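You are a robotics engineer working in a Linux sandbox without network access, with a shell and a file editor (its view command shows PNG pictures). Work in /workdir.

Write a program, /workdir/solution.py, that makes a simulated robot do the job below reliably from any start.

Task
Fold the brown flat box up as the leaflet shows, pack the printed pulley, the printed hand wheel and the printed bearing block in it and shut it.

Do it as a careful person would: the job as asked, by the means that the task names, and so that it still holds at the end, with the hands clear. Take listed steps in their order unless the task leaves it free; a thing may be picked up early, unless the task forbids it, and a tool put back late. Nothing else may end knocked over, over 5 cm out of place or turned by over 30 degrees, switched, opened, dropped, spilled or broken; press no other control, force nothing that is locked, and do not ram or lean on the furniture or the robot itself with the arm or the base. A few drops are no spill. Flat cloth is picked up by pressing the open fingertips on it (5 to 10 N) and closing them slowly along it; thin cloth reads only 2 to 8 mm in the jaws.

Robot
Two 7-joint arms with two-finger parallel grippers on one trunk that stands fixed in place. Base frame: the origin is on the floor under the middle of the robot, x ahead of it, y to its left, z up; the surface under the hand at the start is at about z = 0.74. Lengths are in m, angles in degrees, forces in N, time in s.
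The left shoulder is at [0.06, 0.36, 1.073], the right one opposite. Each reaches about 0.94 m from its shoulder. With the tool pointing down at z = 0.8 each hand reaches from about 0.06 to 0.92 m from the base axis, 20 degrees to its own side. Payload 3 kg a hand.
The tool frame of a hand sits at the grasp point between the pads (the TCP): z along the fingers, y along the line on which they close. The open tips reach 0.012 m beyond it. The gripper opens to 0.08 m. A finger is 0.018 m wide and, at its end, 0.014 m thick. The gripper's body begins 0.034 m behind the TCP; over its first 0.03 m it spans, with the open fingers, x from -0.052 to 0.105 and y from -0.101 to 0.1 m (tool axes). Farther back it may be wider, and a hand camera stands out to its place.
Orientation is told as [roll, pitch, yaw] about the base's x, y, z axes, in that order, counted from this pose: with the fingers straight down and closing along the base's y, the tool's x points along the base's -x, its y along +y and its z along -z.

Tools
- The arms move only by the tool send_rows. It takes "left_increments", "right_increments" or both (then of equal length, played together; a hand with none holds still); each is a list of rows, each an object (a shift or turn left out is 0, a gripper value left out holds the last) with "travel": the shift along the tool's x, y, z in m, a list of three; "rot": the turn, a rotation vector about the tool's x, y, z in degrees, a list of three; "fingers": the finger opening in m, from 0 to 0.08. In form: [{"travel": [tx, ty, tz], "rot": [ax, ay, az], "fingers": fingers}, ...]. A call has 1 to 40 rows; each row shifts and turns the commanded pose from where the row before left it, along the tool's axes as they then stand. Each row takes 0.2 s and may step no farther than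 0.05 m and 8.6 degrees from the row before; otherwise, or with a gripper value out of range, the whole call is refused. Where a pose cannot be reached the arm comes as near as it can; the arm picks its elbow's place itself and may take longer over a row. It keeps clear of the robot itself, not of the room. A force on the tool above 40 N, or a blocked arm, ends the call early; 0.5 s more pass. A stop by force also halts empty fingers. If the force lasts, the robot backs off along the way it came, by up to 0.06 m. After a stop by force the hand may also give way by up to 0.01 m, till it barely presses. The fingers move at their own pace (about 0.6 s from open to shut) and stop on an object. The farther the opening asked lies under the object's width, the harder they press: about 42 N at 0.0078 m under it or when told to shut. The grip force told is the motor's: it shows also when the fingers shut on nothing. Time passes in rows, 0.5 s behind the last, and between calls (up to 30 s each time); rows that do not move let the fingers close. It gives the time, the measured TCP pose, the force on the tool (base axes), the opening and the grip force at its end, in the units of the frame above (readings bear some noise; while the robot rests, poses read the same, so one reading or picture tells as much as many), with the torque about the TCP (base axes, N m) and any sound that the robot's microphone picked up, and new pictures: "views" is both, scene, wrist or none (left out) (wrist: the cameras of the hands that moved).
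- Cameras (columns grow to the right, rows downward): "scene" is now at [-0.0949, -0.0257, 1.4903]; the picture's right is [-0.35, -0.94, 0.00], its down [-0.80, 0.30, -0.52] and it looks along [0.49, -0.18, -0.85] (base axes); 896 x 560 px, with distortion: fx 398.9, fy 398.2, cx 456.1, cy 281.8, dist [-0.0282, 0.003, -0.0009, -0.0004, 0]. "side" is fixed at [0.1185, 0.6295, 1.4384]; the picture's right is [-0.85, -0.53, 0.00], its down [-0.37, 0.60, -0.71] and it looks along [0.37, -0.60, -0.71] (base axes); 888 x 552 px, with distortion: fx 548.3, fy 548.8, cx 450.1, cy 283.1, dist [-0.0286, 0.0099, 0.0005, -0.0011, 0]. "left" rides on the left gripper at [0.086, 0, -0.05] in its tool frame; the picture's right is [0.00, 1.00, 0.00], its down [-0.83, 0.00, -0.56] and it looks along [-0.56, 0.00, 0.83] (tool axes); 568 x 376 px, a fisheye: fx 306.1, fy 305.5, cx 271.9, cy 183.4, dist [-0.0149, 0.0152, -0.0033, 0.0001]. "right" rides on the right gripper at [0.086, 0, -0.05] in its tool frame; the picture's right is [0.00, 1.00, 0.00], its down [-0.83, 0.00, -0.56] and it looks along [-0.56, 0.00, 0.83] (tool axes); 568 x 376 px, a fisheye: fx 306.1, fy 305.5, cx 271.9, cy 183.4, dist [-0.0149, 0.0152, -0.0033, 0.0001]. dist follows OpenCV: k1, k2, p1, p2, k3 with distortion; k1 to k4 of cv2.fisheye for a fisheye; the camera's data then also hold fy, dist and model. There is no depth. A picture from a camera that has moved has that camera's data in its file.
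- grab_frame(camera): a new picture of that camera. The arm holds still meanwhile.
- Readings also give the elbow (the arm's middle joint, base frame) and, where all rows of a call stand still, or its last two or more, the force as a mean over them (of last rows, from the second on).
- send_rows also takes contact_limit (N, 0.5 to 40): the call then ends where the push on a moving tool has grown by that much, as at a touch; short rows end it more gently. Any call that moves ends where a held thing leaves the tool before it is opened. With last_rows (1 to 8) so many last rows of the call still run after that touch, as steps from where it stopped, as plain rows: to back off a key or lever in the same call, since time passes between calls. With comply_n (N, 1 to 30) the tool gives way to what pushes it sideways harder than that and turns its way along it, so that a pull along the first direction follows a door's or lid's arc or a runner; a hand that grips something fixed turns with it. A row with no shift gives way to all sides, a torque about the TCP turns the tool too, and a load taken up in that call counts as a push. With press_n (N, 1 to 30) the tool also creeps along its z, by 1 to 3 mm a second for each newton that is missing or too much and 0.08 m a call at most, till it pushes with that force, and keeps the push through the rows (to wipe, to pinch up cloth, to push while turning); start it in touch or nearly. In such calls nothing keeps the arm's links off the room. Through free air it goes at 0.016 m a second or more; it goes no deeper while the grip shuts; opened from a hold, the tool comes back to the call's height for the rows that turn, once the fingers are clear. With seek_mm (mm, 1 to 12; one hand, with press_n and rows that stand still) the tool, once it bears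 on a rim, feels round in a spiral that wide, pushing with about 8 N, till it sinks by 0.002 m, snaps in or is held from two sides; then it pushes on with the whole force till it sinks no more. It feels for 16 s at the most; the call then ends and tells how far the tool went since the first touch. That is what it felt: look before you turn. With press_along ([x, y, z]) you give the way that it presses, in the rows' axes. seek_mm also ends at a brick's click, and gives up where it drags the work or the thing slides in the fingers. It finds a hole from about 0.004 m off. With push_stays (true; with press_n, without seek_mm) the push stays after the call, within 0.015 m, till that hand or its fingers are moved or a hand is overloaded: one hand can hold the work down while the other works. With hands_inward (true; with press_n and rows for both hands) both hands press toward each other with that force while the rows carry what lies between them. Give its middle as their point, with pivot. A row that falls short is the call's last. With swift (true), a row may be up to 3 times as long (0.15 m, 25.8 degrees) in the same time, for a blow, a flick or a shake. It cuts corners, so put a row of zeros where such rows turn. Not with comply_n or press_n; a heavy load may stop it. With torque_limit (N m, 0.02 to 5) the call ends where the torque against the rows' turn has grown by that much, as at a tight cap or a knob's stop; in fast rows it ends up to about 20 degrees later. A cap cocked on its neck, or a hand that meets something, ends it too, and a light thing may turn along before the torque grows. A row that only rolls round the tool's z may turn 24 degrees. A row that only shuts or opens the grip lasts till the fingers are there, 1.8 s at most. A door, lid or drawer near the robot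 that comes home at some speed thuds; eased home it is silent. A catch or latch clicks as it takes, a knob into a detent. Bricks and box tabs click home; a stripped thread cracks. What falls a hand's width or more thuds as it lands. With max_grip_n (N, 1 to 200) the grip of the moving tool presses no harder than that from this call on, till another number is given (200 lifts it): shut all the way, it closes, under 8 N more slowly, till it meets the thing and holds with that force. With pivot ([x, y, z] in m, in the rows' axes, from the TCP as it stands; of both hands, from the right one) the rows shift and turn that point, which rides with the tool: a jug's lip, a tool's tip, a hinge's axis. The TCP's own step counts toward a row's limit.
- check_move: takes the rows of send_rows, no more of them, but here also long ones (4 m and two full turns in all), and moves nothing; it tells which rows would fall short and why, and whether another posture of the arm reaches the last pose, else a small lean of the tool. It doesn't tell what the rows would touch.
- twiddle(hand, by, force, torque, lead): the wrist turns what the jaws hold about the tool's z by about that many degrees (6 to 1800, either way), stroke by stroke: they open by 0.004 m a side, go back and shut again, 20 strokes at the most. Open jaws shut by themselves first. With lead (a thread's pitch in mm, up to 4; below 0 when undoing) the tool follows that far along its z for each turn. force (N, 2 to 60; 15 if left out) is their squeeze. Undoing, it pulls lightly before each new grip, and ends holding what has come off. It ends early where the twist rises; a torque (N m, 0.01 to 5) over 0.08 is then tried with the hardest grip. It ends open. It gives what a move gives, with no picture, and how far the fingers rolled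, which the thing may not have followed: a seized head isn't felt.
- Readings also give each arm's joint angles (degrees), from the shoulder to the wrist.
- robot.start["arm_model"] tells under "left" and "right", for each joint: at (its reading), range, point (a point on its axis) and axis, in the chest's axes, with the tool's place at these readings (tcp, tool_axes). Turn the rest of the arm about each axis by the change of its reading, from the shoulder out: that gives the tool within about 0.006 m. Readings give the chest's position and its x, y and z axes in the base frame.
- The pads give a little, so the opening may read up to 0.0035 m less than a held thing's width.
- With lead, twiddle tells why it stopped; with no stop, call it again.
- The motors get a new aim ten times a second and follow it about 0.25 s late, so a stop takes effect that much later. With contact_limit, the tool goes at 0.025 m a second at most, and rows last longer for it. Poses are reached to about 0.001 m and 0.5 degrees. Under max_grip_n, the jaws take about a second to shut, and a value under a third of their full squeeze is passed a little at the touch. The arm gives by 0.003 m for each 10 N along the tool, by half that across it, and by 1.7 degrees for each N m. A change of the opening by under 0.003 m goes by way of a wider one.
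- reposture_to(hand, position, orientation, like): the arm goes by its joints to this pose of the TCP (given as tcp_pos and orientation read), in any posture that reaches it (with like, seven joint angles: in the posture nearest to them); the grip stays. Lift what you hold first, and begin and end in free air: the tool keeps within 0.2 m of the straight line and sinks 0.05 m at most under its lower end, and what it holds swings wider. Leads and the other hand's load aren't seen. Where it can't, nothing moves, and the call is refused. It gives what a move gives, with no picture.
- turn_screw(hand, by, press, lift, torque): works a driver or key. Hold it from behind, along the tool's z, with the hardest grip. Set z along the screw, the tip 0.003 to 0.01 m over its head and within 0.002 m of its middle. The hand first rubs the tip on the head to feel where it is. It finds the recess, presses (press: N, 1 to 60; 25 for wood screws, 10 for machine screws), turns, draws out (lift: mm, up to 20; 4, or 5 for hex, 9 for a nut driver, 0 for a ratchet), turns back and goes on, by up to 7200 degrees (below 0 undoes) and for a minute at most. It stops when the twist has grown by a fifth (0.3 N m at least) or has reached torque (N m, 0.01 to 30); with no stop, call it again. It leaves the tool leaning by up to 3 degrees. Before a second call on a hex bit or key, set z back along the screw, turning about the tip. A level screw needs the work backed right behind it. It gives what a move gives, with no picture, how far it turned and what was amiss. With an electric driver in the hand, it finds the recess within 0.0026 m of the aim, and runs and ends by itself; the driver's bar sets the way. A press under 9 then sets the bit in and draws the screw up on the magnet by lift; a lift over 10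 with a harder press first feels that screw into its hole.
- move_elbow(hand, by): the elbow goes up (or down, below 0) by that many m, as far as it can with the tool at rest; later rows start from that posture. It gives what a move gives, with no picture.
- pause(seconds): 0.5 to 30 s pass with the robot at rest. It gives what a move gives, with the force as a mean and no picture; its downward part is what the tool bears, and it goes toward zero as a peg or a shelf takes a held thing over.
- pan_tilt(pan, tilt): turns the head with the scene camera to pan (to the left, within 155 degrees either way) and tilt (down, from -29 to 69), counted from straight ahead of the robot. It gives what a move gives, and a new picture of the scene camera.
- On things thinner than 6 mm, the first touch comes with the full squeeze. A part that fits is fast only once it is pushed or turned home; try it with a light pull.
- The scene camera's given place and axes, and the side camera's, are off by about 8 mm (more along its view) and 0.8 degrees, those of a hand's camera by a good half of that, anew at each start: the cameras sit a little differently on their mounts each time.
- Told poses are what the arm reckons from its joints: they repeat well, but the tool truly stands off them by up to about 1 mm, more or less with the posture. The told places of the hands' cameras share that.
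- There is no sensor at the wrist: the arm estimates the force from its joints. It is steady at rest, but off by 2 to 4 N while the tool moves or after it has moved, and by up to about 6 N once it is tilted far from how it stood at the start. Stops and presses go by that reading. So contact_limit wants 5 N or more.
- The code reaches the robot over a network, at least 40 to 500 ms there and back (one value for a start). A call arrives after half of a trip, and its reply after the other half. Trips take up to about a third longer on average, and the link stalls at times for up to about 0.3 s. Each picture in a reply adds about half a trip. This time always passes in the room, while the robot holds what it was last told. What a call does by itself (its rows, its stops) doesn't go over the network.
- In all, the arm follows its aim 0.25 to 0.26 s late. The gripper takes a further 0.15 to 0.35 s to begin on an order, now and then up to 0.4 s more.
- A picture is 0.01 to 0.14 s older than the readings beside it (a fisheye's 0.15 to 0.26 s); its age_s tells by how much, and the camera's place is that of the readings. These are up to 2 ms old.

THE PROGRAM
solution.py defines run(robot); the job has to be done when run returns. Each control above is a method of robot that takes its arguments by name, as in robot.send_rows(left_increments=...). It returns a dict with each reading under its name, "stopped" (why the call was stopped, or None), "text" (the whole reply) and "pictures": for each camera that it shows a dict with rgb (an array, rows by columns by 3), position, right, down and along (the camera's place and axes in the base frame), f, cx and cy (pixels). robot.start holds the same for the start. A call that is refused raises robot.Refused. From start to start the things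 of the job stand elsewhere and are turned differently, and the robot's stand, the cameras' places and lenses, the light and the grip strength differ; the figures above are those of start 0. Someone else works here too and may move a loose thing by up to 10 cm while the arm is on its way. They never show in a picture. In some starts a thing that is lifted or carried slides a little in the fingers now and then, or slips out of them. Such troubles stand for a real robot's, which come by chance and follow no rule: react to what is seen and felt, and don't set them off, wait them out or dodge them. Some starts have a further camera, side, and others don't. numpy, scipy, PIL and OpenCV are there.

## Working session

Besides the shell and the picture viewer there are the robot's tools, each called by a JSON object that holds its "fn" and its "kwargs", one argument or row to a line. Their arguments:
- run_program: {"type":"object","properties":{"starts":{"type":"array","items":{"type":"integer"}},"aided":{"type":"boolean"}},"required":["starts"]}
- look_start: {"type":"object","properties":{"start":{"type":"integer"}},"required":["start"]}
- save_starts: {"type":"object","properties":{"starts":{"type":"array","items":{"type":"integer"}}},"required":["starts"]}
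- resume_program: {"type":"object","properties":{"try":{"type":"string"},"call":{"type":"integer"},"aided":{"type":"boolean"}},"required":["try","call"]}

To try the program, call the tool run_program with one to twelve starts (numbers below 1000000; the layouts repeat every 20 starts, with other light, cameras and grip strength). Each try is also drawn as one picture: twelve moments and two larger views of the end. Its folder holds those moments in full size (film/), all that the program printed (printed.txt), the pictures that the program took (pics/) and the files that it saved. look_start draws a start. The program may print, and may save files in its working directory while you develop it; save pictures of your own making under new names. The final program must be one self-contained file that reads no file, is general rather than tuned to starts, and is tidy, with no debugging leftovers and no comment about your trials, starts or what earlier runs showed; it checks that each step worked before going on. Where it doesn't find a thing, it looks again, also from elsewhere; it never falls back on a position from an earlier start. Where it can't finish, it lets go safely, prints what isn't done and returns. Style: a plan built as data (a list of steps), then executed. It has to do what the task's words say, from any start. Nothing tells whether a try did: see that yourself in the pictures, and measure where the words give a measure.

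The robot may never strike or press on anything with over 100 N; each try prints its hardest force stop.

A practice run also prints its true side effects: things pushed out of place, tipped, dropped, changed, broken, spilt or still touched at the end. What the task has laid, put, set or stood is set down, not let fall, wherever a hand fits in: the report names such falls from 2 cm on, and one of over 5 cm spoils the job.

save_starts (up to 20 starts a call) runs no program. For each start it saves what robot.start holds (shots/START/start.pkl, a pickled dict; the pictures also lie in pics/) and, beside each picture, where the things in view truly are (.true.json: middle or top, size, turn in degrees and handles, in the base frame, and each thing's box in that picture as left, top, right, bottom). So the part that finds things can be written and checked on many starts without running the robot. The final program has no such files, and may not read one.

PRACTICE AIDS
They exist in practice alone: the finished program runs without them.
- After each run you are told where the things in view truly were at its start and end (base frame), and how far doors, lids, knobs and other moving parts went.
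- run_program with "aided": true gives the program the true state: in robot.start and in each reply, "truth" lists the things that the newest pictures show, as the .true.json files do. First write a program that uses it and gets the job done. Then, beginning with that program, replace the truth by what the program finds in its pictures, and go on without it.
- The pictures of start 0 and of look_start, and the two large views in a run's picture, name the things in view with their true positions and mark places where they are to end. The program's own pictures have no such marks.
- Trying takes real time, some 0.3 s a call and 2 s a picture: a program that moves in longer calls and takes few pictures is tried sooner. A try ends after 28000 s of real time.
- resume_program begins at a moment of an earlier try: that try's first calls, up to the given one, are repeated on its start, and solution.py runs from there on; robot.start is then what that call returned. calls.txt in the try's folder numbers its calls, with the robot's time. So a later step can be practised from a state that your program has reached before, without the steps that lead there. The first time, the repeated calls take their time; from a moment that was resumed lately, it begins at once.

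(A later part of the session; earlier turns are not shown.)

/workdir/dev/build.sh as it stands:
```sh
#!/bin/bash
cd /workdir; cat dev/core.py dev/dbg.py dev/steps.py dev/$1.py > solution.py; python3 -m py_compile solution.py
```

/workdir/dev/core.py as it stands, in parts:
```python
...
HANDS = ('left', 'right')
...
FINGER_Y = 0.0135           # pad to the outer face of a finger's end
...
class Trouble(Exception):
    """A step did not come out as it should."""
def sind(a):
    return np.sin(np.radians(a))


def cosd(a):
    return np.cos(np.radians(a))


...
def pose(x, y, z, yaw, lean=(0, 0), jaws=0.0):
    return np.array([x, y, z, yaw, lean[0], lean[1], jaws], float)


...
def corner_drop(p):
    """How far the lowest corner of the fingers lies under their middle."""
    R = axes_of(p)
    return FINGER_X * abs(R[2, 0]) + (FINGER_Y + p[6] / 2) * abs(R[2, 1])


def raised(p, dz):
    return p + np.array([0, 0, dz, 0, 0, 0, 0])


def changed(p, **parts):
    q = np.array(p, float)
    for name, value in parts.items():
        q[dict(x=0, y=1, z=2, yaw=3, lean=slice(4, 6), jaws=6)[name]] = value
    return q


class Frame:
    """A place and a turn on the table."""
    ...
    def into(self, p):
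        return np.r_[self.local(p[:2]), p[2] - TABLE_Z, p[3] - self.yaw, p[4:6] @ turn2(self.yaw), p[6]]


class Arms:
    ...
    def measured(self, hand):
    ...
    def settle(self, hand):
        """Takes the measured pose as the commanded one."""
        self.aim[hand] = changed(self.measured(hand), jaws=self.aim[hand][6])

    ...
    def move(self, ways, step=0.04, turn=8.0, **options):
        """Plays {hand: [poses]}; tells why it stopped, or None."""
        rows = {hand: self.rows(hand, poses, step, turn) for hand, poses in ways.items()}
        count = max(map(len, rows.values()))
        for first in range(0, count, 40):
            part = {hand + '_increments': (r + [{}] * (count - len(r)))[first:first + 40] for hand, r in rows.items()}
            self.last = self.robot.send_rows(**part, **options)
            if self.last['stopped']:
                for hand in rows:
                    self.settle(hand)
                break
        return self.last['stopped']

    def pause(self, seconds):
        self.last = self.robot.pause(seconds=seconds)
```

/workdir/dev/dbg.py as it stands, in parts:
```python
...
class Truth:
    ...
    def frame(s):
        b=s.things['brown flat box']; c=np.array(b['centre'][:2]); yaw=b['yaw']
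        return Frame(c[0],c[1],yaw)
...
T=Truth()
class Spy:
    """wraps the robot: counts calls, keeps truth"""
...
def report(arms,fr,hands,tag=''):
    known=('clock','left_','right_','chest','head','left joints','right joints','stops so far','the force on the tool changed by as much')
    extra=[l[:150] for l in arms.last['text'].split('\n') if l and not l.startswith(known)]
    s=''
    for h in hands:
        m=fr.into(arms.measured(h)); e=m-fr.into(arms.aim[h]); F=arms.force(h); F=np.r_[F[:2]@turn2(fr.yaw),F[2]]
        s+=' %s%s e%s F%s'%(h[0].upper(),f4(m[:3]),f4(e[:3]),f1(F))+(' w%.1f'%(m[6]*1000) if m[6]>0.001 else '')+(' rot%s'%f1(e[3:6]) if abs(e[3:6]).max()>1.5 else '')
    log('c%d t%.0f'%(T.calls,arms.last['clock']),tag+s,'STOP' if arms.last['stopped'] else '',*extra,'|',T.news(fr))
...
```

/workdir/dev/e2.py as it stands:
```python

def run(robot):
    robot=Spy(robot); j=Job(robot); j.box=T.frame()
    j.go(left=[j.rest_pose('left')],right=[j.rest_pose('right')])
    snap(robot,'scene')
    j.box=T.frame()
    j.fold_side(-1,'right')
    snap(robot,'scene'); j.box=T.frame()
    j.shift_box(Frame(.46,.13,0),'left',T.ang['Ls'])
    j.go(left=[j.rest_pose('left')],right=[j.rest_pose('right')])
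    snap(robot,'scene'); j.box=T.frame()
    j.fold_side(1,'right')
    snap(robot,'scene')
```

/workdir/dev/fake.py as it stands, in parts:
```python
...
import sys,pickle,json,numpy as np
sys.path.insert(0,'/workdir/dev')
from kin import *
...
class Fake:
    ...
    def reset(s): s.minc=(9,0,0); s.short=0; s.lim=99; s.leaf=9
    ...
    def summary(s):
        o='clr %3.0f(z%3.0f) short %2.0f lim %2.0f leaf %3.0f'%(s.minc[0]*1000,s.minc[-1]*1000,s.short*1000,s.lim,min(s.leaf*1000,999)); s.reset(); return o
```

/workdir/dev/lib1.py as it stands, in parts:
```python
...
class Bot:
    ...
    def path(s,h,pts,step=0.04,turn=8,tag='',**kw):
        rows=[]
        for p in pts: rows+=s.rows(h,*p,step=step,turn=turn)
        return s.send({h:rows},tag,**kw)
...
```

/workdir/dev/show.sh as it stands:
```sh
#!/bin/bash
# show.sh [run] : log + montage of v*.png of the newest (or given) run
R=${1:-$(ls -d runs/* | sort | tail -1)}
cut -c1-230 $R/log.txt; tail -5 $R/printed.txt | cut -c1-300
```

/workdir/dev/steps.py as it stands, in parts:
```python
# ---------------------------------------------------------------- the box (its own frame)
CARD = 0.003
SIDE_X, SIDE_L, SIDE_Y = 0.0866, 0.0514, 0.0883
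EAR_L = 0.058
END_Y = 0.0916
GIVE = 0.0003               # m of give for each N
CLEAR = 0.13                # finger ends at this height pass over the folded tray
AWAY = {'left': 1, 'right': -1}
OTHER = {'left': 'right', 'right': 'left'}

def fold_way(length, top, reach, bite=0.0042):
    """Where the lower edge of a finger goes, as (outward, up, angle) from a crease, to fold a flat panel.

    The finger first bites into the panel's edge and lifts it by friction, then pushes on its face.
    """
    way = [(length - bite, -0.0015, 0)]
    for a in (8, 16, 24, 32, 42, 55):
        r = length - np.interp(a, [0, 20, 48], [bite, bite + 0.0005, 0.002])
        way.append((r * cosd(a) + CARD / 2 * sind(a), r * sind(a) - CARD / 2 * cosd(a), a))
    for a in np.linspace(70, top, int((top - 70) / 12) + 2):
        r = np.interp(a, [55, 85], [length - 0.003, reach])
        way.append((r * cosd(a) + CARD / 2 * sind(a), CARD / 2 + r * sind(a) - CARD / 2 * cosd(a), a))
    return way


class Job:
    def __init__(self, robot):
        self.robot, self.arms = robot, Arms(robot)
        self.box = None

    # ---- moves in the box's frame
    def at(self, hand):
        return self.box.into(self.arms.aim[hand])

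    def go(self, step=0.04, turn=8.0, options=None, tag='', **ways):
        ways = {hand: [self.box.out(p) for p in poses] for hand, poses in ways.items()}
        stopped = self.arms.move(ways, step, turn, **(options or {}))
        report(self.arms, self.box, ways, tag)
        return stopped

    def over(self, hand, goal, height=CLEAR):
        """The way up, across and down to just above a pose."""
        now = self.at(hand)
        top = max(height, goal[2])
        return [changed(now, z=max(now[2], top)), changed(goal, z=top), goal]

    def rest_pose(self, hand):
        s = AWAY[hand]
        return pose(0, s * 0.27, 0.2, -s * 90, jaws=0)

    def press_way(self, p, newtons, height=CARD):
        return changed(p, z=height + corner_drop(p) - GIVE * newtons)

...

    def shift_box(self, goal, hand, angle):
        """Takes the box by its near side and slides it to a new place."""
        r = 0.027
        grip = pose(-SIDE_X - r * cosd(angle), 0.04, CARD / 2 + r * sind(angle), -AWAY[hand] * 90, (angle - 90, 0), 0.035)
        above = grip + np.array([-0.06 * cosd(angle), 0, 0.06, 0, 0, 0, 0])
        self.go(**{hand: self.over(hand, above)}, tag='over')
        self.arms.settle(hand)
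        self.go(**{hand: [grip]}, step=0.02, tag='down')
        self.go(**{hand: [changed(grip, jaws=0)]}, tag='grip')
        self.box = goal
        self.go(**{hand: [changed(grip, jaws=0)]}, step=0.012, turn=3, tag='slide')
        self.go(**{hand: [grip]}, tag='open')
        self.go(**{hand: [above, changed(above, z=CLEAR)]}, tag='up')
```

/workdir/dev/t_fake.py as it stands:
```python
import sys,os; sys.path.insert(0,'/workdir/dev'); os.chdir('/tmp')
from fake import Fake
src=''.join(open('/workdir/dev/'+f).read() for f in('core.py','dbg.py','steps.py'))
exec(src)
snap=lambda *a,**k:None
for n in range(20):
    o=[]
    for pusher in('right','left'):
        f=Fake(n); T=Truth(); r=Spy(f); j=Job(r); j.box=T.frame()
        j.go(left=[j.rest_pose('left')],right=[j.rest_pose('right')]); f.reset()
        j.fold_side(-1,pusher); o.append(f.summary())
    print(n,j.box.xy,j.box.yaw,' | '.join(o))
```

```bash
cd /workdir
python3 - <<'E'
s=open('dev/core.py').read()
s=s.replace("""                for hand in rows:
                    self.settle(hand)
""","""                for hand in rows if 'contact_limit' in options and '40 N' not in self.last['stopped'] else HANDS:
                    self.settle(hand)
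""")
open('dev/core.py','w').write(s)
s=open('dev/steps.py').read()
a=s.index("    def press_way"); b=s.index("    def shift_box")
s=s[:a]+'''    def pin(self, hand, spot, newtons=30):
        """Presses the card on the table with the finger ends, and keeps on pressing."""
        self.arms.settle(hand)
        self.go(**{hand: [changed(spot, z=CARD + corner_drop(spot) + 0.002)]}, step=0.02)
        z = CARD + 0.5 * corner_drop(spot) - GIVE * newtons * 0.8
        for _ in range(3):
            self.go(**{hand: [changed(spot, z=z)]}, step=0.004, tag='pin')
            lack = GIVE * newtons - (self.arms.measured(hand)[2] - self.arms.aim[hand][2])
            if abs(lack) < 0.0005:
                return
            z -= lack
        raise Trouble('the card could not be held down')

    def unpin(self, hand):
        return changed(self.at(hand), z=0.03)

    def push(self, hand, outward):
        """With what force a hand bears inward, from how far it is held back."""
        behind = self.box.into(self.arms.measured(hand)) - self.at(hand)
        return behind[:2] @ outward / GIVE

    def fold_panel(self, hand, crease, outward, length, top, reach, yaw, lean, force=13):
        """Folds a flat panel up and over with the outer face of the shut fingers."""
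        crease, outward = np.array(crease), np.array(outward, float)

        def finger(u, z, angle=0):
            p = pose(*(crease + outward * (u + FINGER_Y)), z, yaw, np.array(lean) * np.interp(angle, [32, 80], [0, 1]))
            return raised(p, corner_drop(p))

        for attempt in range(4):
            self.go(**{hand: [finger(length + 0.006, 0.02), finger(length + 0.006, 0.003)]}, step=0.015)
            self.go(**{hand: [finger(length + 0.006, -0.0012)]}, step=0.0009, tag='down')
            shift = 0
            for _ in range(3):
                self.go(**{hand: [finger(length + shift - GIVE * force, -0.0012)]}, step=0.003, tag='bite')
                lack = force - self.push(hand, outward)
                if abs(lack) < 2.5:
                    break
                shift -= GIVE * lack
            way = [finger(u + shift, z, a) for u, z, a in fold_way(length, top, reach, GIVE * force)]
            self.go(**{hand: way[1:7]}, step=0.003, tag='lift')
            if self.push(hand, outward) > 3:
                break
            self.go(**{hand: [finger(length + 0.006, 0.045)]}, tag='lost')
        else:
            raise Trouble('a panel could not be lifted')
        self.go(**{hand: way[7:]}, step=0.008, tag='fold')
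        self.arms.pause(6)
        out = changed(way[8], z=0.07)
        self.go(**{hand: way[-2:7:-1] + [out, changed(out, z=CLEAR)]}, step=0.015, tag='back')

    def fold_side(self, sx):
        hold = pose(0, 0.05, 0.03, 0, (10, 18))
        start = pose(sx * (SIDE_X + SIDE_L + 0.02), -0.062, 0.1, 90)
        self.go(left=self.over('left', hold), right=self.over('right', start), tag='over')
        self.pin('left', hold)
        self.arms.settle('right')
        self.fold_panel('right', (sx * SIDE_X, -0.062), (sx, 0), SIDE_L, 148, 0.041, 90, (0, -11))
        self.go(left=[changed(hold, z=CLEAR), self.rest_pose('left')], right=[self.rest_pose('right')], tag='rest')

'''+s[b:]
s=s.replace("GIVE = 0.0003 ","GIVE = 0.00028")
s=s.replace("""        report(self.arms, self.box, ways, tag)
        return stopped""","""        if tag or stopped:
            report(self.arms, self.box, ways, tag)
        if 'out of reach' in self.arms.last['text'] or (stopped and 'contact_limit' not in (options or {})):
            raise Trouble('a move was cut short')
        return stopped""")
open('dev/steps.py','w').write(s)
E
sed -i "s/,'right')$/)/" dev/e2.py; cat dev/e2.py | grep fold_side; dev/build.sh e2
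```

```text
    j.fold_side(-1)
    j.fold_side(1)
```

{"fn": "run_program", "kwargs": {
  "starts": [2],
  "aided": true
}}

```text
start 2: the program crashed; ended at 24 s after 14 calls; force stops 1, the hardest at 40 N; side effects: flat box is still touched; picture: runs/013_start2/film.png
truly, at the start (base frame, m): brown flat box middle [0.466, 0.125, 0.741], turned 25.0 degrees; printed pulley middle [0.415, -0.152, 0.75], turned 15.0 degrees; brown flat box inside top [0.465, 0.127, 0.743], turned 25.0 degrees; printed hand wheel middle [0.559, -0.13, 0.75], turned 149.0 degrees; printed bearing block middle [0.698, -0.115, 0.75], turned -3.0 degrees; brown flat box right side middle [0.568, 0.172, 0.741], turned to -0.0 degrees (shut 90.0, open 0.0); brown flat box right back ear middle [0.519, 0.278, 0.741], turned to 0.0 degrees (shut 90.0, open 0.0); brown flat box back wall middle [0.417, 0.232, 0.741], turned to -0.0 degrees (shut 90.0, open 0.0); brown flat box right front ear middle [0.616, 0.065, 0.741], turned to -0.0 degrees (shut 90.0, open 0.0); brown flat box front wall middle [0.514, 0.018, 0.741], turned to -0.0 degrees (shut 90.0, open 0.0); cloth tray middle [0.6, -0.36, 0.76], turned -90.0 degrees; brown flat box right lid wing middle [0.462, 0.379, 0.741], turned to 0.0 degrees (shut 90.0, open 0.0); brown flat box wall top middle [0.526, -0.008, 0.741], turned to -0.0 degrees (shut 90.0, open 0.0); brown flat box left side middle [0.364, 0.078, 0.741], turned to 0.0 degrees (shut 90.0, open 0.0); brown flat box lid middle [0.37, 0.334, 0.741], turned to -0.0 degrees (shut 90.0, open 0.0); brown flat box left back ear middle [0.315, 0.185, 0.741], turned to 0.0 degrees (shut 90.0, open 0.0)
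truly, at the end (base frame, m): brown flat box middle [0.468, 0.126, 0.741], turned 26.0 degrees; printed pulley middle [0.415, -0.152, 0.75], turned 15.0 degrees; brown flat box inside top [0.467, 0.127, 0.743], turned 26.0 degrees; printed hand wheel middle [0.559, -0.13, 0.75], turned 149.0 degrees; printed bearing block middle [0.698, -0.115, 0.75], turned -3.0 degrees; brown flat box back wall middle [0.417, 0.231, 0.742], turned to 0.1 degrees (shut 90.0, open 0.0); brown flat box left front ear middle [0.417, -0.029, 0.742], turned to -0.0 degrees (shut 90.0, open 0.0); brown flat box left side middle [0.366, 0.077, 0.742], turned to 0.0 degrees (shut 90.0, open 0.0); brown flat box right side middle [0.569, 0.174, 0.742], turned to 0.1 degrees (shut 90.0, open 0.0); brown flat box right back ear middle [0.518, 0.279, 0.742], turned to 0.3 degrees (shut 90.0, open 0.0); brown flat box left back ear middle [0.316, 0.183, 0.742], turned to 0.0 degrees (shut 90.0, open 0.0); brown flat box front wall middle [0.518, 0.02, 0.742], turned to -0.0 degrees (shut 90.0, open 0.0); brown flat box lid middle [0.369, 0.332, 0.742], turned to -0.1 degrees (shut 90.0, open 0.0); brown flat box wall top middle [0.531, -0.006, 0.742], turned to -0.0 degrees (shut 90.0, open 0.0); brown flat box inner wall middle [0.543, -0.032, 0.742], turned to -0.0 degrees (shut 90.0, open 0.0); brown flat box right front ear middle [0.619, 0.068, 0.742], turned to -0.0 degrees (shut 90.0, open 0.0)
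truly, parts that move: brown flat box right side turns from 90 (shut) to 0 (open) degrees: -0 at the start, -0 to 0.1 on the way, 0.1 at the end; brown flat box right back ear turns from 90 (shut) to 0 (open) degrees: 0 at the start, 0 to 0.3 on the way, 0.3 at the end; brown flat box back wall turns from 90 (shut) to 0 (open) degrees: -0 at the start, -0 to 0.1 on the way, 0.1 at the end; brown flat box right front ear turns from 90 (shut) to 0 (open) degrees: -0 at the start, -0 to -0 on the way, -0 at the end; brown flat box front wall turns from 90 (shut) to 0 (open) degrees: -0 at the start, -0 to -0 on the way, -0 at the end; brown flat box right lid wing turns from 90 (shut) to 0 (open) degrees: 0 at the start, 0 to 0 on the way, 0 at the end; brown flat box wall top turns from 90 (shut) to 0 (open) degrees: -0 at the start, -0 to -0 on the way, -0 at the end; brown flat box left side turns from 90 (shut) to 0 (open) degrees: 0 at the start, 0 to 0 on the way, 0 at the end
Traceback (most recent call last):
  File "solution.py", line 333, in run
    j.fold_side(-1)
    ~~~~~~~~~~~^^^^
  File "solution.py", line 311, in fold_side
    self.fold_panel('right', (sx * SIDE_X, -0.062), (sx, 0), SIDE_L, 148, 0.041, 90, (0, -11))
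    ~~~~~~~~~~~~~~~^^^^^^^^^^^^^^^^^^^^^^^^^^^^^^^^^^^^^^^^^^^^^^^^^^^^^^^^^^^^^^^^^^^^^^^^^^^
  File "solution.py", line 288, in fold_panel
    self.go(**{hand: [finger(length + shift - GIVE * force, -0.0012)]}, step=0.003, tag='bite')
    ~~~~~~~^^^^^^^^^^^^^^^^^^^^^^^^^^^^^^^^^^^^^^^^^^^^^^^^^^^^^^^^^^^^^^^^^^^^^^^^^^^^^^^^^^^^
  File "solution.py", line 241, in go
    raise Trouble('a move was cut short')
<run_path>.Trouble: a move was cut short
```

```bash
cd /workdir; dev/show.sh
```

```text
c3 t7 over L[-0.5 50.2 30.3] e[-0.5 0.2 0.3] F[0 -2 2] R[-158.3 -62.2 100.1] e[-0.3 -0.2 0.1] F[-2 -1 0]  | box=[0 0 0] y0 t0
c5 t9 pin L[0.1 49.4 5.4] e[0.1 -0.6 6.3] F[-7 2 21]  | 
c6 t10 pin L[0.1 49.4 5.3] e[0.1 -0.6 8.3] F[-6 2 26]  | 
c8 t14 down R[-156.8 -62.0 0.3] e[0.7 0.0 1.5] F[1 -2 2]  | 
c9 t15 bite R[-150.9 -61.3 0.3] e[-3.0 0.7 1.5] F[-11 1 6]  | 
c10 t20 lift R[-128.3 -61.5 40.8] e[1.4 0.5 0.4] F[-0 0 -1]  | box=[2 -1 0] y1 t0
c11 t20 lost R[-157.0 -61.9 45.1] e[0.5 0.1 0.1] F[1 -1 -0]  | 
c13 t23 down R[-156.6 -61.5 0.5] e[0.9 0.5 1.7] F[-0 -1 2]  | 
c14 t24 bite R[-154.4 -61.5 0.3] e[0.0 0.0 0.0] F[1 -1 0] STOP stopped in row 3 (right hand): the force on the tool passed its limit at 40 N (the readings are from after the stop); the commanded pose is now the me | box=[2 0 0] y1
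    self.go(**{hand: [finger(length + shift - GIVE * force, -0.0012)]}, step=0.003, tag='bite')
    ~~~~~~~^^^^^^^^^^^^^^^^^^^^^^^^^^^^^^^^^^^^^^^^^^^^^^^^^^^^^^^^^^^^^^^^^^^^^^^^^^^^^^^^^^^^
  File "solution.py", line 241, in go
    raise Trouble('a move was cut short')
<run_path>.Trouble: a move was cut short
```

```bash
cd /workdir
python3 - <<'E'
s=open('dev/steps.py').read()
a=s.index("def fold_way"); b=s.index("class Job")
s=s[:a]+'''def lift_way(length, top, bite):
    """(outward, up) from a crease for a finger's lower edge that lifts a flat panel by friction on its rim."""
    way = []
    for a in np.linspace(0, top, 10)[1:]:
        r = length - np.interp(a, [0, 20, 50], [bite, bite + 0.0005, 0.002])
        way.append((r * cosd(a) + CARD / 2 * sind(a), r * sind(a) - CARD / 2 * cosd(a)))
    return way


def sweep_way(length, start, top, reach):
    """The same for a finger that pushes a panel which stands at an angle further over."""
    way = []
    for a in np.linspace(start, top, int((top - start) / 10) + 2):
        if a < 90:
            way.append((length * cosd(a) + CARD / 2 * sind(a) - 0.001, max(0.003, reach * sind(a) - 0.004 * cosd(a))))
        else:
            way.append((reach * cosd(a) + CARD / 2 * sind(a), CARD / 2 + reach * sind(a) - CARD / 2 * cosd(a)))
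    return way


'''+s[b:]
a=s.index("    def fold_panel"); b=s.index("    def shift_box")
s=s[:a]+'''    def feel_table(self, hand, spot):
        """The height that the arm reckons when the fingers touch what lies under them."""
        self.go(**{hand: [changed(spot, z=0.0045)]}, step=0.015)
        self.arms.settle(hand)
        touched = self.go(**{hand: [changed(spot, z=-0.003)]}, step=0.0008, options={'contact_limit': 5}, tag='table')
        return self.box.into(self.arms.measured(hand))[2] if touched else -0.002

    def lift_panel(self, hand, crease, outward, length, top, yaw, force=12):
        """Lifts a flat panel with the outer face of the shut fingers."""
        crease, outward = np.array(crease), np.array(outward, float)

        def finger(u, z):
            return pose(*(crease + outward * (u + FINGER_Y)), z, yaw)

        for attempt in range(4):
            floor = self.feel_table(hand, finger(length + 0.004, 0)) + 0.0004
            shift = 0.001
            for _ in range(4):
                self.go(**{hand: [finger(length + shift - GIVE * force, floor)]}, step=0.0012, tag='bite')
                lack = force - self.push(hand, outward)
                if abs(lack) < 2:
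                    break
                shift -= GIVE * lack
            self.go(**{hand: [finger(u + shift, z + floor) for u, z in lift_way(length, top, GIVE * force)]}, step=0.003, tag='lift')
            held = self.push(hand, outward) > 3
            self.go(**{hand: [finger(length + 0.008, 0.045)]}, step=0.015, tag='off')
            if held or DRY:
                return
        raise Trouble('a panel could not be lifted')

    def sweep_panel(self, hand, crease, outward, length, start, top, reach, yaw, lean=(0, 0), hold=6):
        """Pushes a lifted panel over and holds it there until the crease has set."""
        crease, outward = np.array(crease), np.array(outward, float)

        def finger(u, z):
            p = pose(*(crease + outward * (u + FINGER_Y)), z, yaw, np.array(lean) * np.interp(u, [0.01, 0.035], [1, 0]))
            return raised(p, corner_drop(p))

        way = sweep_way(length, start, top, reach)
        self.go(**{hand: [finger(length + 0.008, 0.05), finger(length + 0.006, way[0][1])]}, step=0.02)
        self.arms.settle(hand)
        self.go(**{hand: [finger(u, z) for u, z in way]}, step=0.008, tag='sweep')
        snap(self.robot, 'side', tag='fold')
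        self.arms.pause(hold)
        back = [finger(u, z) for u, z in way[::-1] if u < 0.015]
        self.go(**{hand: back + [finger(0.025, 0.06), finger(0.025, CLEAR)]}, step=0.015, tag='back')

    def lift_side(self, sx):
        hold = pose(-sx * 0.032, 0.01, 0.03, 0 if sx > 0 else -180, (-sx * 10, 0), 0.07)
        start = pose(sx * (SIDE_X + SIDE_L + 0.02), -0.015, 0.06, 90)
        self.go(left=self.over('left', hold), right=self.over('right', changed(start, y=-0.15, z=0.1)), tag='over')
        self.pin('left', hold)
        self.go(right=[start])
        self.lift_panel('right', (sx * SIDE_X, -0.015), (sx, 0), SIDE_L, 62, 90)
        self.go(right=[changed(self.at('right'), y=-0.15, z=0.1)])

    def sweep_side(self, sx):
        hold = pose(0, 0.05, 0.03, 0, (10, 18))
        self.go(left=self.over('left', hold), tag='over')
        self.pin('left', hold)
        self.sweep_panel('right', (sx * SIDE_X, -0.062), (sx, 0), SIDE_L, 20, 148, 0.041, 90, (0, -11))
        self.go(left=[changed(hold, z=CLEAR), self.rest_pose('left')], right=[self.rest_pose('right')], tag='rest')

'''+s[b:]
s=s.replace("        raise Trouble('the card could not be held down')","        if not DRY: raise Trouble('the card could not be held down')")
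s=s.replace("CARD = 0.003\n","DRY = False\nCARD = 0.003\n")
open('dev/steps.py','w').write(s)
E
cat > dev/t_fake.py <<'E'
import sys,os; sys.path.insert(0,'/workdir/dev'); os.chdir('/tmp')
from fake import Fake
src=''.join(open('/workdir/dev/'+f).read() for f in('core.py','dbg.py','steps.py'))
exec(src); DRY=True
snap=lambda *a,**k:None
for n in range(20):
    o=[]
    f=Fake(n); T=Truth(); r=Spy(f); j=Job(r); j.box=T.frame(); raw=j.box
    j.go(left=[j.rest_pose('left')],right=[j.rest_pose('right')]); f.reset()
    j.lift_side(-1); o.append(f.summary())
    j.sweep_side(-1); o.append(f.summary())
    edge=f.things.get('cloth tray',{'centre':[.55]})['centre'][0]-.28
    j.box=Frame(edge+.13,max(.05,raw.xy[1]),0)
    j.lift_side(1); o.append(f.summary())
    j.sweep_side(1); o.append(f.summary())
    print(n,'%.2f %.2f %.0f'%(*raw.xy,raw.yaw),'|'.join(o).replace('short','s').replace('clr','c').replace('leaf','lf'))
E
time python3 dev/t_fake.py
```

```text
0 0.35 0.00 2 c  19(z210) s 122 lim  0 lf 136|c  23(z 67) s 55 lim  0 lf 144|c  -2(z215) s  4 lim  0 lf  57|c  22(z 79) s  0 lim  2 lf  56
1 0.53 0.08 32 c  25(z125) s  0 lim  7 lf 999|c  23(z 67) s  0 lim  8 lf 999|c -12(z243) s  0 lim  8 lf 999|c  22(z 79) s  0 lim 27 lf 999
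2 0.47 0.12 25 c  16(z210) s  0 lim  2 lf 999|c  23(z 67) s  0 lim  3 lf 999|c  -2(z243) s  0 lim  2 lf 999|c  22(z 79) s  0 lim 17 lf 999
3 0.40 0.12 6 c   6(z211) s  0 lim  5 lf 115|c  23(z 67) s  0 lim  6 lf 127|c  -3(z215) s  5 lim  0 lf  33|c  22(z 79) s  0 lim  9 lf  37
4 0.52 0.10 -8 c   7(z211) s  0 lim 25 lf 999|c  23(z 67) s  0 lim 27 lf 999|c  -2(z243) s  0 lim 19 lf 999|c  22(z 79) s  0 lim 18 lf 999
5 0.56 0.12 6 c  21(z210) s  0 lim 32 lf  83|c  23(z 67) s  0 lim 32 lf 101|c -14(z215) s  3 lim  0 lf 138|c  22(z 79) s  0 lim  9 lf 151
6 0.47 0.16 23 c  13(z210) s  0 lim  5 lf  51|c  23(z 67) s  0 lim  6 lf  73|c  -7(z215) s  2 lim  0 lf  36|c  22(z 79) s  0 lim  6 lf  46
7 0.40 0.26 2 c  -6(z211) s  0 lim 13 lf  65|c  23(z 67) s  0 lim 12 lf  86|c  -2(z215) s 29 lim  0 lf  -6|c  22(z 79) s 31 lim  0 lf   1
8 0.47 0.15 -4 c   8(z211) s  0 lim 26 lf  31|c  23(z 67) s  0 lim 26 lf  53|c  -2(z215) s  0 lim  0 lf  22|c  22(z 79) s  0 lim  7 lf  27
9 0.42 0.12 10 c  10(z211) s  0 lim  6 lf  55|c  23(z 67) s  0 lim  7 lf  77|c  -4(z215) s  6 lim  0 lf  -2|c  22(z 79) s  0 lim  9 lf  24
10 0.46 0.22 -20 c  -3(z211) s  0 lim 28 lf 153|c  23(z 67) s  0 lim 28 lf 158|c  13(z243) s  0 lim  0 lf 107|c  22(z 79) s  0 lim  1 lf 116
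11 0.50 0.07 23 c  25(z125) s  0 lim 10 lf 999|c  23(z 67) s  0 lim 10 lf 999|c  -8(z243) s  0 lim 10 lf 999|c  22(z 79) s  0 lim 18 lf 999
12 0.41 0.18 12 c   1(z211) s  0 lim  4 lf 149|c  23(z 67) s  0 lim  5 lf 154|c  -5(z215) s 14 lim  0 lf  75|c  22(z 79) s  0 lim  4 lf  87
13 0.58 0.02 -14 c  17(z210) s  0 lim 23 lf  53|c  23(z 67) s  0 lim 25 lf  75|c -12(z243) s  0 lim 32 lf  49|c  22(z 79) s  0 lim 27 lf  54
14 0.51 0.09 19 c  25(z209) s  0 lim 14 lf 999|c  23(z 67) s  0 lim 14 lf 999|c  -7(z215) s  2 lim  0 lf 999|c  22(z 79) s  0 lim 10 lf 999
15 0.53 0.22 29 c  12(z210) s  0 lim 11 lf 999|c  23(z 67) s  0 lim 12 lf 999|c -11(z243) s 325 lim  0 lf 999|c  18(z 64) s 420 lim  0 lf 999
16 0.44 0.07 -8 c  11(z211) s  0 lim 11 lf 138|c  23(z 67) s  0 lim 14 lf 146|c   1(z214) s  0 lim  3 lf  87|c  22(z 79) s  0 lim 10 lf  87
17 0.54 0.05 -6 c  23(z209) s  0 lim 20 lf  26|c  23(z 67) s  0 lim 22 lf  48|c  -1(z243) s  0 lim  7 lf  70|c  22(z 79) s  0 lim 10 lf  71
18 0.40 0.24 6 c  -6(z211) s  0 lim 10 lf 999|c  23(z 67) s  0 lim  9 lf 999|c  -2(z215) s 25 lim  0 lf 999|c  22(z 79) s 15 lim  0 lf 999
19 0.47 0.15 4 c  12(z210) s  0 lim 19 lf  87|c  23(z 67) s  0 lim 19 lf 104|c  -0(z243) s  0 lim  7 lf  29|c  22(z 79) s  0 lim 14 lf  35
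real	0m16.292s
user	0m16.019s
sys	0m0.236s
```

```bash
cd /workdir; python3 - <<'E'
s=open('dev/steps.py').read()
a=s.index("    def lift_side"); b=s.index("    def shift_box")
s=s[:a]+'''    def fold_side(self, sx, hand):
        holder, s = OTHER[hand], AWAY[hand]
        hold = pose(-sx * 0.025, -s * 0.045, 0.03, 0, (-sx * 12, -s * 18))
        start = pose(sx * (SIDE_X + SIDE_L + 0.02), s * 0.018, 0.06, -s * 90)
        self.go(**{holder: self.over(holder, hold), hand: self.over(hand, changed(start, y=s * 0.12, z=0.1))}, tag='over')
        self.pin(holder, hold)
        self.go(**{hand: [start]})
        self.lift_panel(hand, (sx * SIDE_X, s * 0.018), (sx, 0), SIDE_L, 58, -s * 90)
        if DRY: print(self.robot._r.summary(),end='|')
        self.sweep_panel(hand, (sx * SIDE_X, s * 0.066), (sx, 0), SIDE_L, 20, 148, 0.041, -s * 90, (0, s * 11))
        self.go(**{holder: [changed(hold, z=CLEAR), self.rest_pose(holder)], hand: [self.rest_pose(hand)]}, tag='rest')
        if DRY: print(self.robot._r.summary(),end='|')

'''+s[b:]
open('dev/steps.py','w').write(s)
s=open('dev/fake.py').read()
s=s.replace("o='clr %3.0f(z%3.0f) short %2.0f lim %2.0f leaf %3.0f'%(s.minc[0]*1000,s.minc[-1]*1000,s.short*1000,s.lim,min(s.leaf*1000,999))","o='c%3.0f z%3.0f s%2.0f j%2.0f l%3.0f'%(s.minc[0]*1000,s.minc[-1]*1000,s.short*1000,s.lim,min(s.leaf*1000,999))")
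open('dev/fake.py','w').write(s)
E
cat > dev/t_fake.py <<'E'
import sys,os; sys.path.insert(0,'/workdir/dev'); os.chdir('/tmp')
from fake import Fake
src=''.join(open('/workdir/dev/'+f).read() for f in('core.py','dbg.py','steps.py'))
exec(src); DRY=True
snap=lambda *a,**k:None
for n in range(20):
    f=Fake(n); T=Truth(); r=Spy(f); j=Job(r); j.box=T.frame(); raw=j.box
    print('%2d %.2f %.2f %3.0f'%(n,*raw.xy,raw.yaw),end=' ')
    j.go(left=[j.rest_pose('left')],right=[j.rest_pose('right')]); f.reset()
    j.fold_side(-1,'right')
    edge=f.things.get('cloth tray',{'centre':[.55]})['centre'][0]-.28
    j.box=Frame(edge+.13,max(.05,raw.xy[1]),0)
    j.go(left=[j.rest_pose('left')],right=[j.rest_pose('right')]); f.reset()
    j.fold_side(1,'left')
    print()
E
time python3 dev/t_fake.py
```

```text
 0 0.35 0.00   2 c 37 z 82 s66 j 0 l209|c 26 z 67 s 0 j 2 l220|c 14 z258 s 0 j 0 l 62|c 19 z241 s 0 j 0 l 76|
 1 0.53 0.08  32 c 37 z 82 s 0 j 7 l999|c 26 z 67 s 0 j 7 l999|c 37 z100 s 0 j22 l999|c 26 z 88 s 0 j25 l999|
 2 0.47 0.12  25 c 37 z 82 s 0 j 2 l999|c 26 z 67 s 0 j 2 l999|c 37 z100 s 0 j18 l999|c 26 z 88 s 0 j18 l999|
 3 0.40 0.12   6 c 37 z 82 s 0 j 5 l189|c 26 z 67 s 0 j 5 l202|c 37 z100 s 0 j10 l 35|c 26 z 88 s 0 j10 l 43|
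 4 0.52 0.10  -8 c 37 z 82 s 0 j28 l999|c 26 z 67 s 0 j31 l999|c 37 z100 s 0 j18 l999|c 26 z 88 s 0 j18 l999|
 5 0.56 0.12   6 c 37 z 82 s 0 j32 l149|c 26 z 67 s 0 j32 l156|c 37 z100 s 0 j10 l133|c 26 z 88 s 0 j10 l133|
 6 0.47 0.16  23 c 37 z 82 s 0 j 5 l127|c 26 z 67 s 0 j 5 l149|c 37 z100 s 0 j11 l 33|c 26 z 88 s 0 j11 l 35|
 7 0.40 0.26   2 c 37 z 82 s 0 j14 l138|c 26 z 67 s 0 j14 l147|c 37 z100 s 0 j17 l -7|c 26 z 88 s 0 j17 l -2|
 8 0.47 0.15  -4 c 37 z 82 s 0 j26 l 95|c 26 z 67 s 0 j26 l109|c 37 z100 s 0 j10 l 22|c 26 z 88 s 0 j10 l 29|
 9 0.42 0.12  10 c 37 z 82 s 0 j 6 l127|c 26 z 67 s 0 j 6 l136|c 37 z100 s 0 j10 l  1|c 26 z 88 s 0 j10 l 19|
10 0.46 0.22 -20 c 37 z 82 s 0 j28 l166|c 26 z 67 s 0 j28 l172|c 37 z100 s 0 j13 l105|c 26 z 88 s 0 j13 l107|
11 0.50 0.07  23 c 37 z 82 s 0 j10 l999|c 26 z 67 s 0 j10 l999|c 37 z100 s 0 j16 l999|c 26 z 88 s 0 j18 l999|
12 0.41 0.18  12 c 37 z 82 s 0 j 4 l221|c 26 z 67 s 0 j 5 l229|c 37 z100 s 0 j12 l 72|c 26 z 88 s 0 j12 l 73|
13 0.58 0.02 -14 c 37 z 82 s 0 j27 l101|c 26 z 67 s 0 j31 l112|c 37 z100 s 0 j20 l 50|c 26 z 88 s 0 j23 l 58|
14 0.51 0.09  19 c 37 z 82 s 0 j14 l999|c 26 z 67 s 0 j14 l999|c 37 z100 s 0 j10 l999|c 26 z 88 s 0 j10 l999|
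15 0.53 0.22  29 c 37 z 82 s 0 j11 l999|c 26 z 67 s 0 j11 l999|c 37 z100 s 0 j30 l999|c 26 z 88 s 0 j30 l999|
16 0.44 0.07  -8 c 37 z 82 s 0 j14 l210|c 26 z 67 s 0 j16 l217|c 37 z100 s 0 j10 l 91|c 26 z 88 s 0 j10 l103|
17 0.54 0.05  -6 c 37 z 82 s 0 j24 l 96|c 26 z 67 s 0 j30 l111|c 37 z100 s 0 j10 l 73|c 26 z 88 s 0 j10 l 84|
18 0.40 0.24   6 c 37 z 82 s 0 j10 l999|c 26 z 67 s 0 j10 l999|c 37 z100 s 0 j15 l999|c 26 z 88 s 0 j15 l999|
19 0.47 0.15   4 c 37 z 82 s 0 j19 l164|c 26 z 67 s 0 j19 l173|c 37 z100 s 0 j19 l 29|c 26 z 88 s 0 j19 l 35|
real	0m12.770s
user	0m12.649s
sys	0m0.150s
```

```bash
cd /workdir; sed -i 's/changed(start, y=s \* 0.12, z=0.1)/changed(start, y=s * 0.04, z=0.1)/' dev/steps.py; sed -i "s/fold_side(-1)/fold_side(-1,'right')/; s/fold_side(1)/fold_side(1,'left')/" dev/e2.py; dev/build.sh e2
```

```text
(no output)
```

{"fn": "run_program", "kwargs": {
  "starts": [2],
  "aided": true
}}

```text
start 2: the program crashed; ended at 61 s after 31 calls; force stops 1, the hardest at 40 N; side effects: none; picture: runs/014_start2/film.png
truly, at the start (base frame, m): brown flat box middle [0.466, 0.125, 0.741], turned 25.0 degrees; printed pulley middle [0.415, -0.152, 0.75], turned 15.0 degrees; brown flat box inside top [0.465, 0.127, 0.743], turned 25.0 degrees; printed hand wheel middle [0.559, -0.13, 0.75], turned 149.0 degrees; printed bearing block middle [0.698, -0.115, 0.75], turned -3.0 degrees; brown flat box right side middle [0.568, 0.172, 0.741], turned to -0.0 degrees (shut 90.0, open 0.0); brown flat box right back ear middle [0.519, 0.278, 0.741], turned to 0.0 degrees (shut 90.0, open 0.0); brown flat box back wall middle [0.417, 0.232, 0.741], turned to -0.0 degrees (shut 90.0, open 0.0); brown flat box right front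 ear middle [0.616, 0.065, 0.741], turned to -0.0 degrees (shut 90.0, open 0.0); brown flat box front wall middle [0.514, 0.018, 0.741], turned to -0.0 degrees (shut 90.0, open 0.0); cloth tray middle [0.6, -0.36, 0.76], turned -90.0 degrees; brown flat box right lid wing middle [0.462, 0.379, 0.741], turned to 0.0 degrees (shut 90.0, open 0.0); brown flat box wall top middle [0.526, -0.008, 0.741], turned to -0.0 degrees (shut 90.0, open 0.0); brown flat box left side middle [0.364, 0.078, 0.741], turned to 0.0 degrees (shut 90.0, open 0.0); brown flat box lid middle [0.37, 0.334, 0.741], turned to -0.0 degrees (shut 90.0, open 0.0); brown flat box left back ear middle [0.315, 0.185, 0.741], turned to 0.0 degrees (shut 90.0, open 0.0)
truly, at the end (base frame, m): brown flat box middle [0.48, 0.134, 0.741], turned 28.0 degrees; printed pulley middle [0.415, -0.152, 0.75], turned 15.0 degrees; brown flat box inside top [0.479, 0.136, 0.743], turned 28.0 degrees; printed hand wheel middle [0.559, -0.13, 0.75], turned 149.0 degrees; printed bearing block middle [0.698, -0.115, 0.75], turned -3.0 degrees; brown flat box lid middle [0.373, 0.337, 0.741], turned to 0.0 degrees (shut 90.0, open 0.0); brown flat box left lid wing middle [0.281, 0.292, 0.741], turned to -0.0 degrees (shut 90.0, open 0.0); brown flat box lid flap middle [0.323, 0.432, 0.741], turned to -0.0 degrees (shut 90.0, open 0.0); brown flat box inner wall middle [0.562, -0.02, 0.742], turned to -0.0 degrees (shut 90.0, open 0.0); brown flat box back wall middle [0.425, 0.238, 0.741], turned to -0.0 degrees (shut 90.0, open 0.0); brown flat box right lid wing middle [0.461, 0.387, 0.742], turned to 0.3 degrees (shut 90.0, open 0.0); brown flat box left back ear middle [0.328, 0.186, 0.75], turned to -0.0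 degrees (shut 90.0, open 0.0); brown flat box wall top middle [0.548, 0.005, 0.742], turned to -0.0 degrees (shut 90.0, open 0.0); brown flat box front wall middle [0.535, 0.03, 0.742], turned to 0.0 degrees (shut 90.0, open 0.0); brown flat box left front ear middle [0.437, -0.021, 0.75], turned to -0.1 degrees (shut 90.0, open 0.0); brown flat box right back ear middle [0.525, 0.29, 0.742], turned to 0.1 degrees (shut 90.0, open 0.0)
truly, parts that move: brown flat box right side turns from 90 (shut) to 0 (open) degrees: -0 at the start, -0 to 2.8 on the way, 1.2 at the end; brown flat box right back ear turns from 90 (shut) to 0 (open) degrees: 0 at the start, 0 to 0.1 on the way, 0.1 at the end; brown flat box back wall turns from 90 (shut) to 0 (open) degrees: -0 at the start, -0 to 1 on the way, -0 at the end; brown flat box right front ear turns from 90 (shut) to 0 (open) degrees: -0 at the start, -0 to -0 on the way, -0 at the end; brown flat box front wall turns from 90 (shut) to 0 (open) degrees: -0 at the start, -0 to -0 on the way, 0 at the end; brown flat box right lid wing turns from 90 (shut) to 0 (open) degrees: 0 at the start, 0 to 0.3 on the way, 0.3 at the end; brown flat box wall top turns from 90 (shut) to 0 (open) degrees: -0 at the start, -0 to -0 on the way, -0 at the end; brown flat box left side turns from 90 (shut) to 0 (open) degrees: 0 at the start, 0 to 49.3 on the way, 20.5 at the end
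Traceback (most recent call last):
  File "solution.py", line 362, in run
    j.shift_box(Frame(.46,.13,0),'left',T.ang['Ls'])
    ~~~~~~~~~~~^^^^^^^^^^^^^^^^^^^^^^^^^^^^^^^^^^^^^
  File "solution.py", line 346, in shift_box
    self.go(**{hand: self.over(hand, above)}, tag='over')
    ~~~~~~~^^^^^^^^^^^^^^^^^^^^^^^^^^^^^^^^^^^^^^^^^^^^^^
  File "solution.py", line 247, in go
    raise Trouble('a move was cut short')
<run_path>.Trouble: a move was cut short
```

```bash
cd /workdir; dev/show.sh
```

```text
c3 t8 over L[24.9 44.9 30.6] e[-0.1 -0.1 0.6] F[0 -3 2] R[-158.1 -40.1 100.2] e[-0.1 -0.1 0.2] F[-2 -1 1]  | box=[0 0 0] y0 t0
c5 t9 pin L[24.6 44.9 5.9] e[-0.4 -0.1 6.7] F[-5 1 22]  | 
c6 t10 pin L[24.6 44.9 5.8] e[-0.4 -0.1 8.3] F[-6 1 26]  | 
c9 t15 table R[-155.1 -18.2 0.1] e[0.0 0.0 0.0] F[-0 1 0] STOP stopped in row 9 (right hand): the force on the tool passed its limit at 40 N (the readings are from after the stop); the commanded pose is now the me | 
c10 t16 bite R[-150.6 -18.3 0.4] e[-1.4 -0.3 -0.1] F[-4 -0 2]  | box=[1 0 0] y0 t0
c11 t17 bite R[-149.5 -18.6 0.3] e[-2.3 -0.6 -0.2] F[-7 -1 3]  | 
c12 t18 bite R[-148.8 -18.5 0.3] e[-2.6 -0.5 -0.2] F[-9 -1 3]  | box=[2 0 0] y0 t0
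c13 t19 bite R[-148.4 -18.5 0.3] e[-3.0 -0.5 -0.2] F[-9 -2 4]  | box=[3 1 0] y0 t0
c14 t23 lift R[-125.3 -18.1 41.9] e[-0.5 -0.1 0.3] F[-0 -1 0]  | Ls=11 Rs=1 box=[4 0 0] y1 t0
c15 t24 off R[-159.3 -18.7 45.4] e[0.2 -0.7 0.4] F[1 -1 1]  | 
c17 t28 table R[-156.1 -18.7 0.4] e[0.0 0.0 0.0] F[-1 -1 1] STOP stopped in row 9 (right hand): the force on the tool changed by as much as was asked; the commanded pose now lies on the row's line, as far along as t | 
c18 t30 bite R[-148.5 -17.9 1.3] e[0.7 0.1 0.5] F[-0 -3 1]  | 
c19 t31 bite R[-144.8 -17.5 0.5] e[0.3 0.5 -0.3] F[-1 -3 1]  | box=[6 1 0] y1 t0
c20 t32 bite R[-141.1 -18.1 1.3] e[0.4 -0.1 0.5] F[-3 -4 1]  | box=[8 2 0] y2 t0
c21 t34 bite R[-137.4 -17.9 1.0] e[0.3 0.1 0.2] F[-2 -4 1]  | Ls=11 box=[12 2 0] y2 t0
c22 t38 lift R[-114.6 -18.5 40.3] e[-1.1 -0.5 -1.6] F[-5 -2 -3]  | Ls=49 Rs=3 box=[16 2 5] y3 t3 bw=1
c23 t39 off R[-159.2 -17.4 45.4] e[0.3 0.6 0.4] F[-2 -1 -1]  | Ls=20 Rs=1 box=[16 2 0] y3 t0 bw=0
c25 t45 sweep R[-66.2 -66.0 25.9] e[-0.0 0.0 -0.3] F[-0 -3 -0]  | 
c28 t55 back R[-125.2 -66.8 130.7] e[-0.1 -0.8 0.0] F[-1 -0 -1]  | 
c29 t59 rest L[0.3 270.2 199.6] e[0.3 0.2 -0.4] F[1 -1 -0] R[0.7 -270.4 199.5] e[0.7 -0.4 -0.5] F[-0 -1 2]  | 
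c31 t61 over L[-23.0 238.5 190.3] e[145.1 198.5 119.3] F[1 -0 -1] w8.0 rot[-3 60 0]  left hand out of reach, approached as far as the arm can: row 3 (row 3: the arm would meet the robot's body; short by 0.028 m and 6.0 degrees) | 
    self.go(**{hand: self.over(hand, above)}, tag='over')
    ~~~~~~~^^^^^^^^^^^^^^^^^^^^^^^^^^^^^^^^^^^^^^^^^^^^^^
  File "solution.py", line 247, in go
    raise Trouble('a move was cut short')
<run_path>.Trouble: a move was cut short
```

```bash
cd /workdir
python3 - <<'E'
s=open('dev/steps.py').read()
a=s.index("    def feel_table"); b=s.index("    def lift_panel")
s=s[:a]+'''    def feel_table(self, hand, spot):
        """The table's height as this arm reckons it, from a light touch on the flat card."""
        self.go(**{hand: [changed(spot, z=CARD + 0.003)]}, step=0.015)
        self.arms.settle(hand)
        for depth in (0.0015, 0.003, 0.0045):
            self.go(**{hand: [changed(spot, z=CARD - depth)]}, step=0.0015, tag='feel')
            top = self.box.into(self.arms.measured(hand))[2]
            if top - (CARD - depth) > 0.0012 or DRY:
                return top - CARD
        raise Trouble('no card under the fingers')

'''+s[b:]
s=s.replace("""        for attempt in range(4):
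            floor = self.feel_table(hand, finger(length + 0.004, 0)) + 0.0004
""","""        floor = self.feel_table(hand, finger(length - 0.022, 0)) + 0.0007
        if DRY: floor = 0.0007
        self.go(**{hand: [finger(length - 0.022, 0.008)]})
        for attempt in range(4):
            self.go(**{hand: [finger(length + 0.004, 0.008), finger(length + 0.004, floor + 0.0015)]}, step=0.015)
            self.arms.settle(hand)
            self.go(**{hand: [finger(length + 0.004, floor)]}, step=0.001, tag='low')
""")
s=s.replace("(stopped and 'contact_limit' not in (options or {}))","(stopped and ('contact_limit' not in (options or {}) or '40 N' in stopped))")
open('dev/steps.py','w').write(s)
E
dev/build.sh e2
```

```text
(no output)
```

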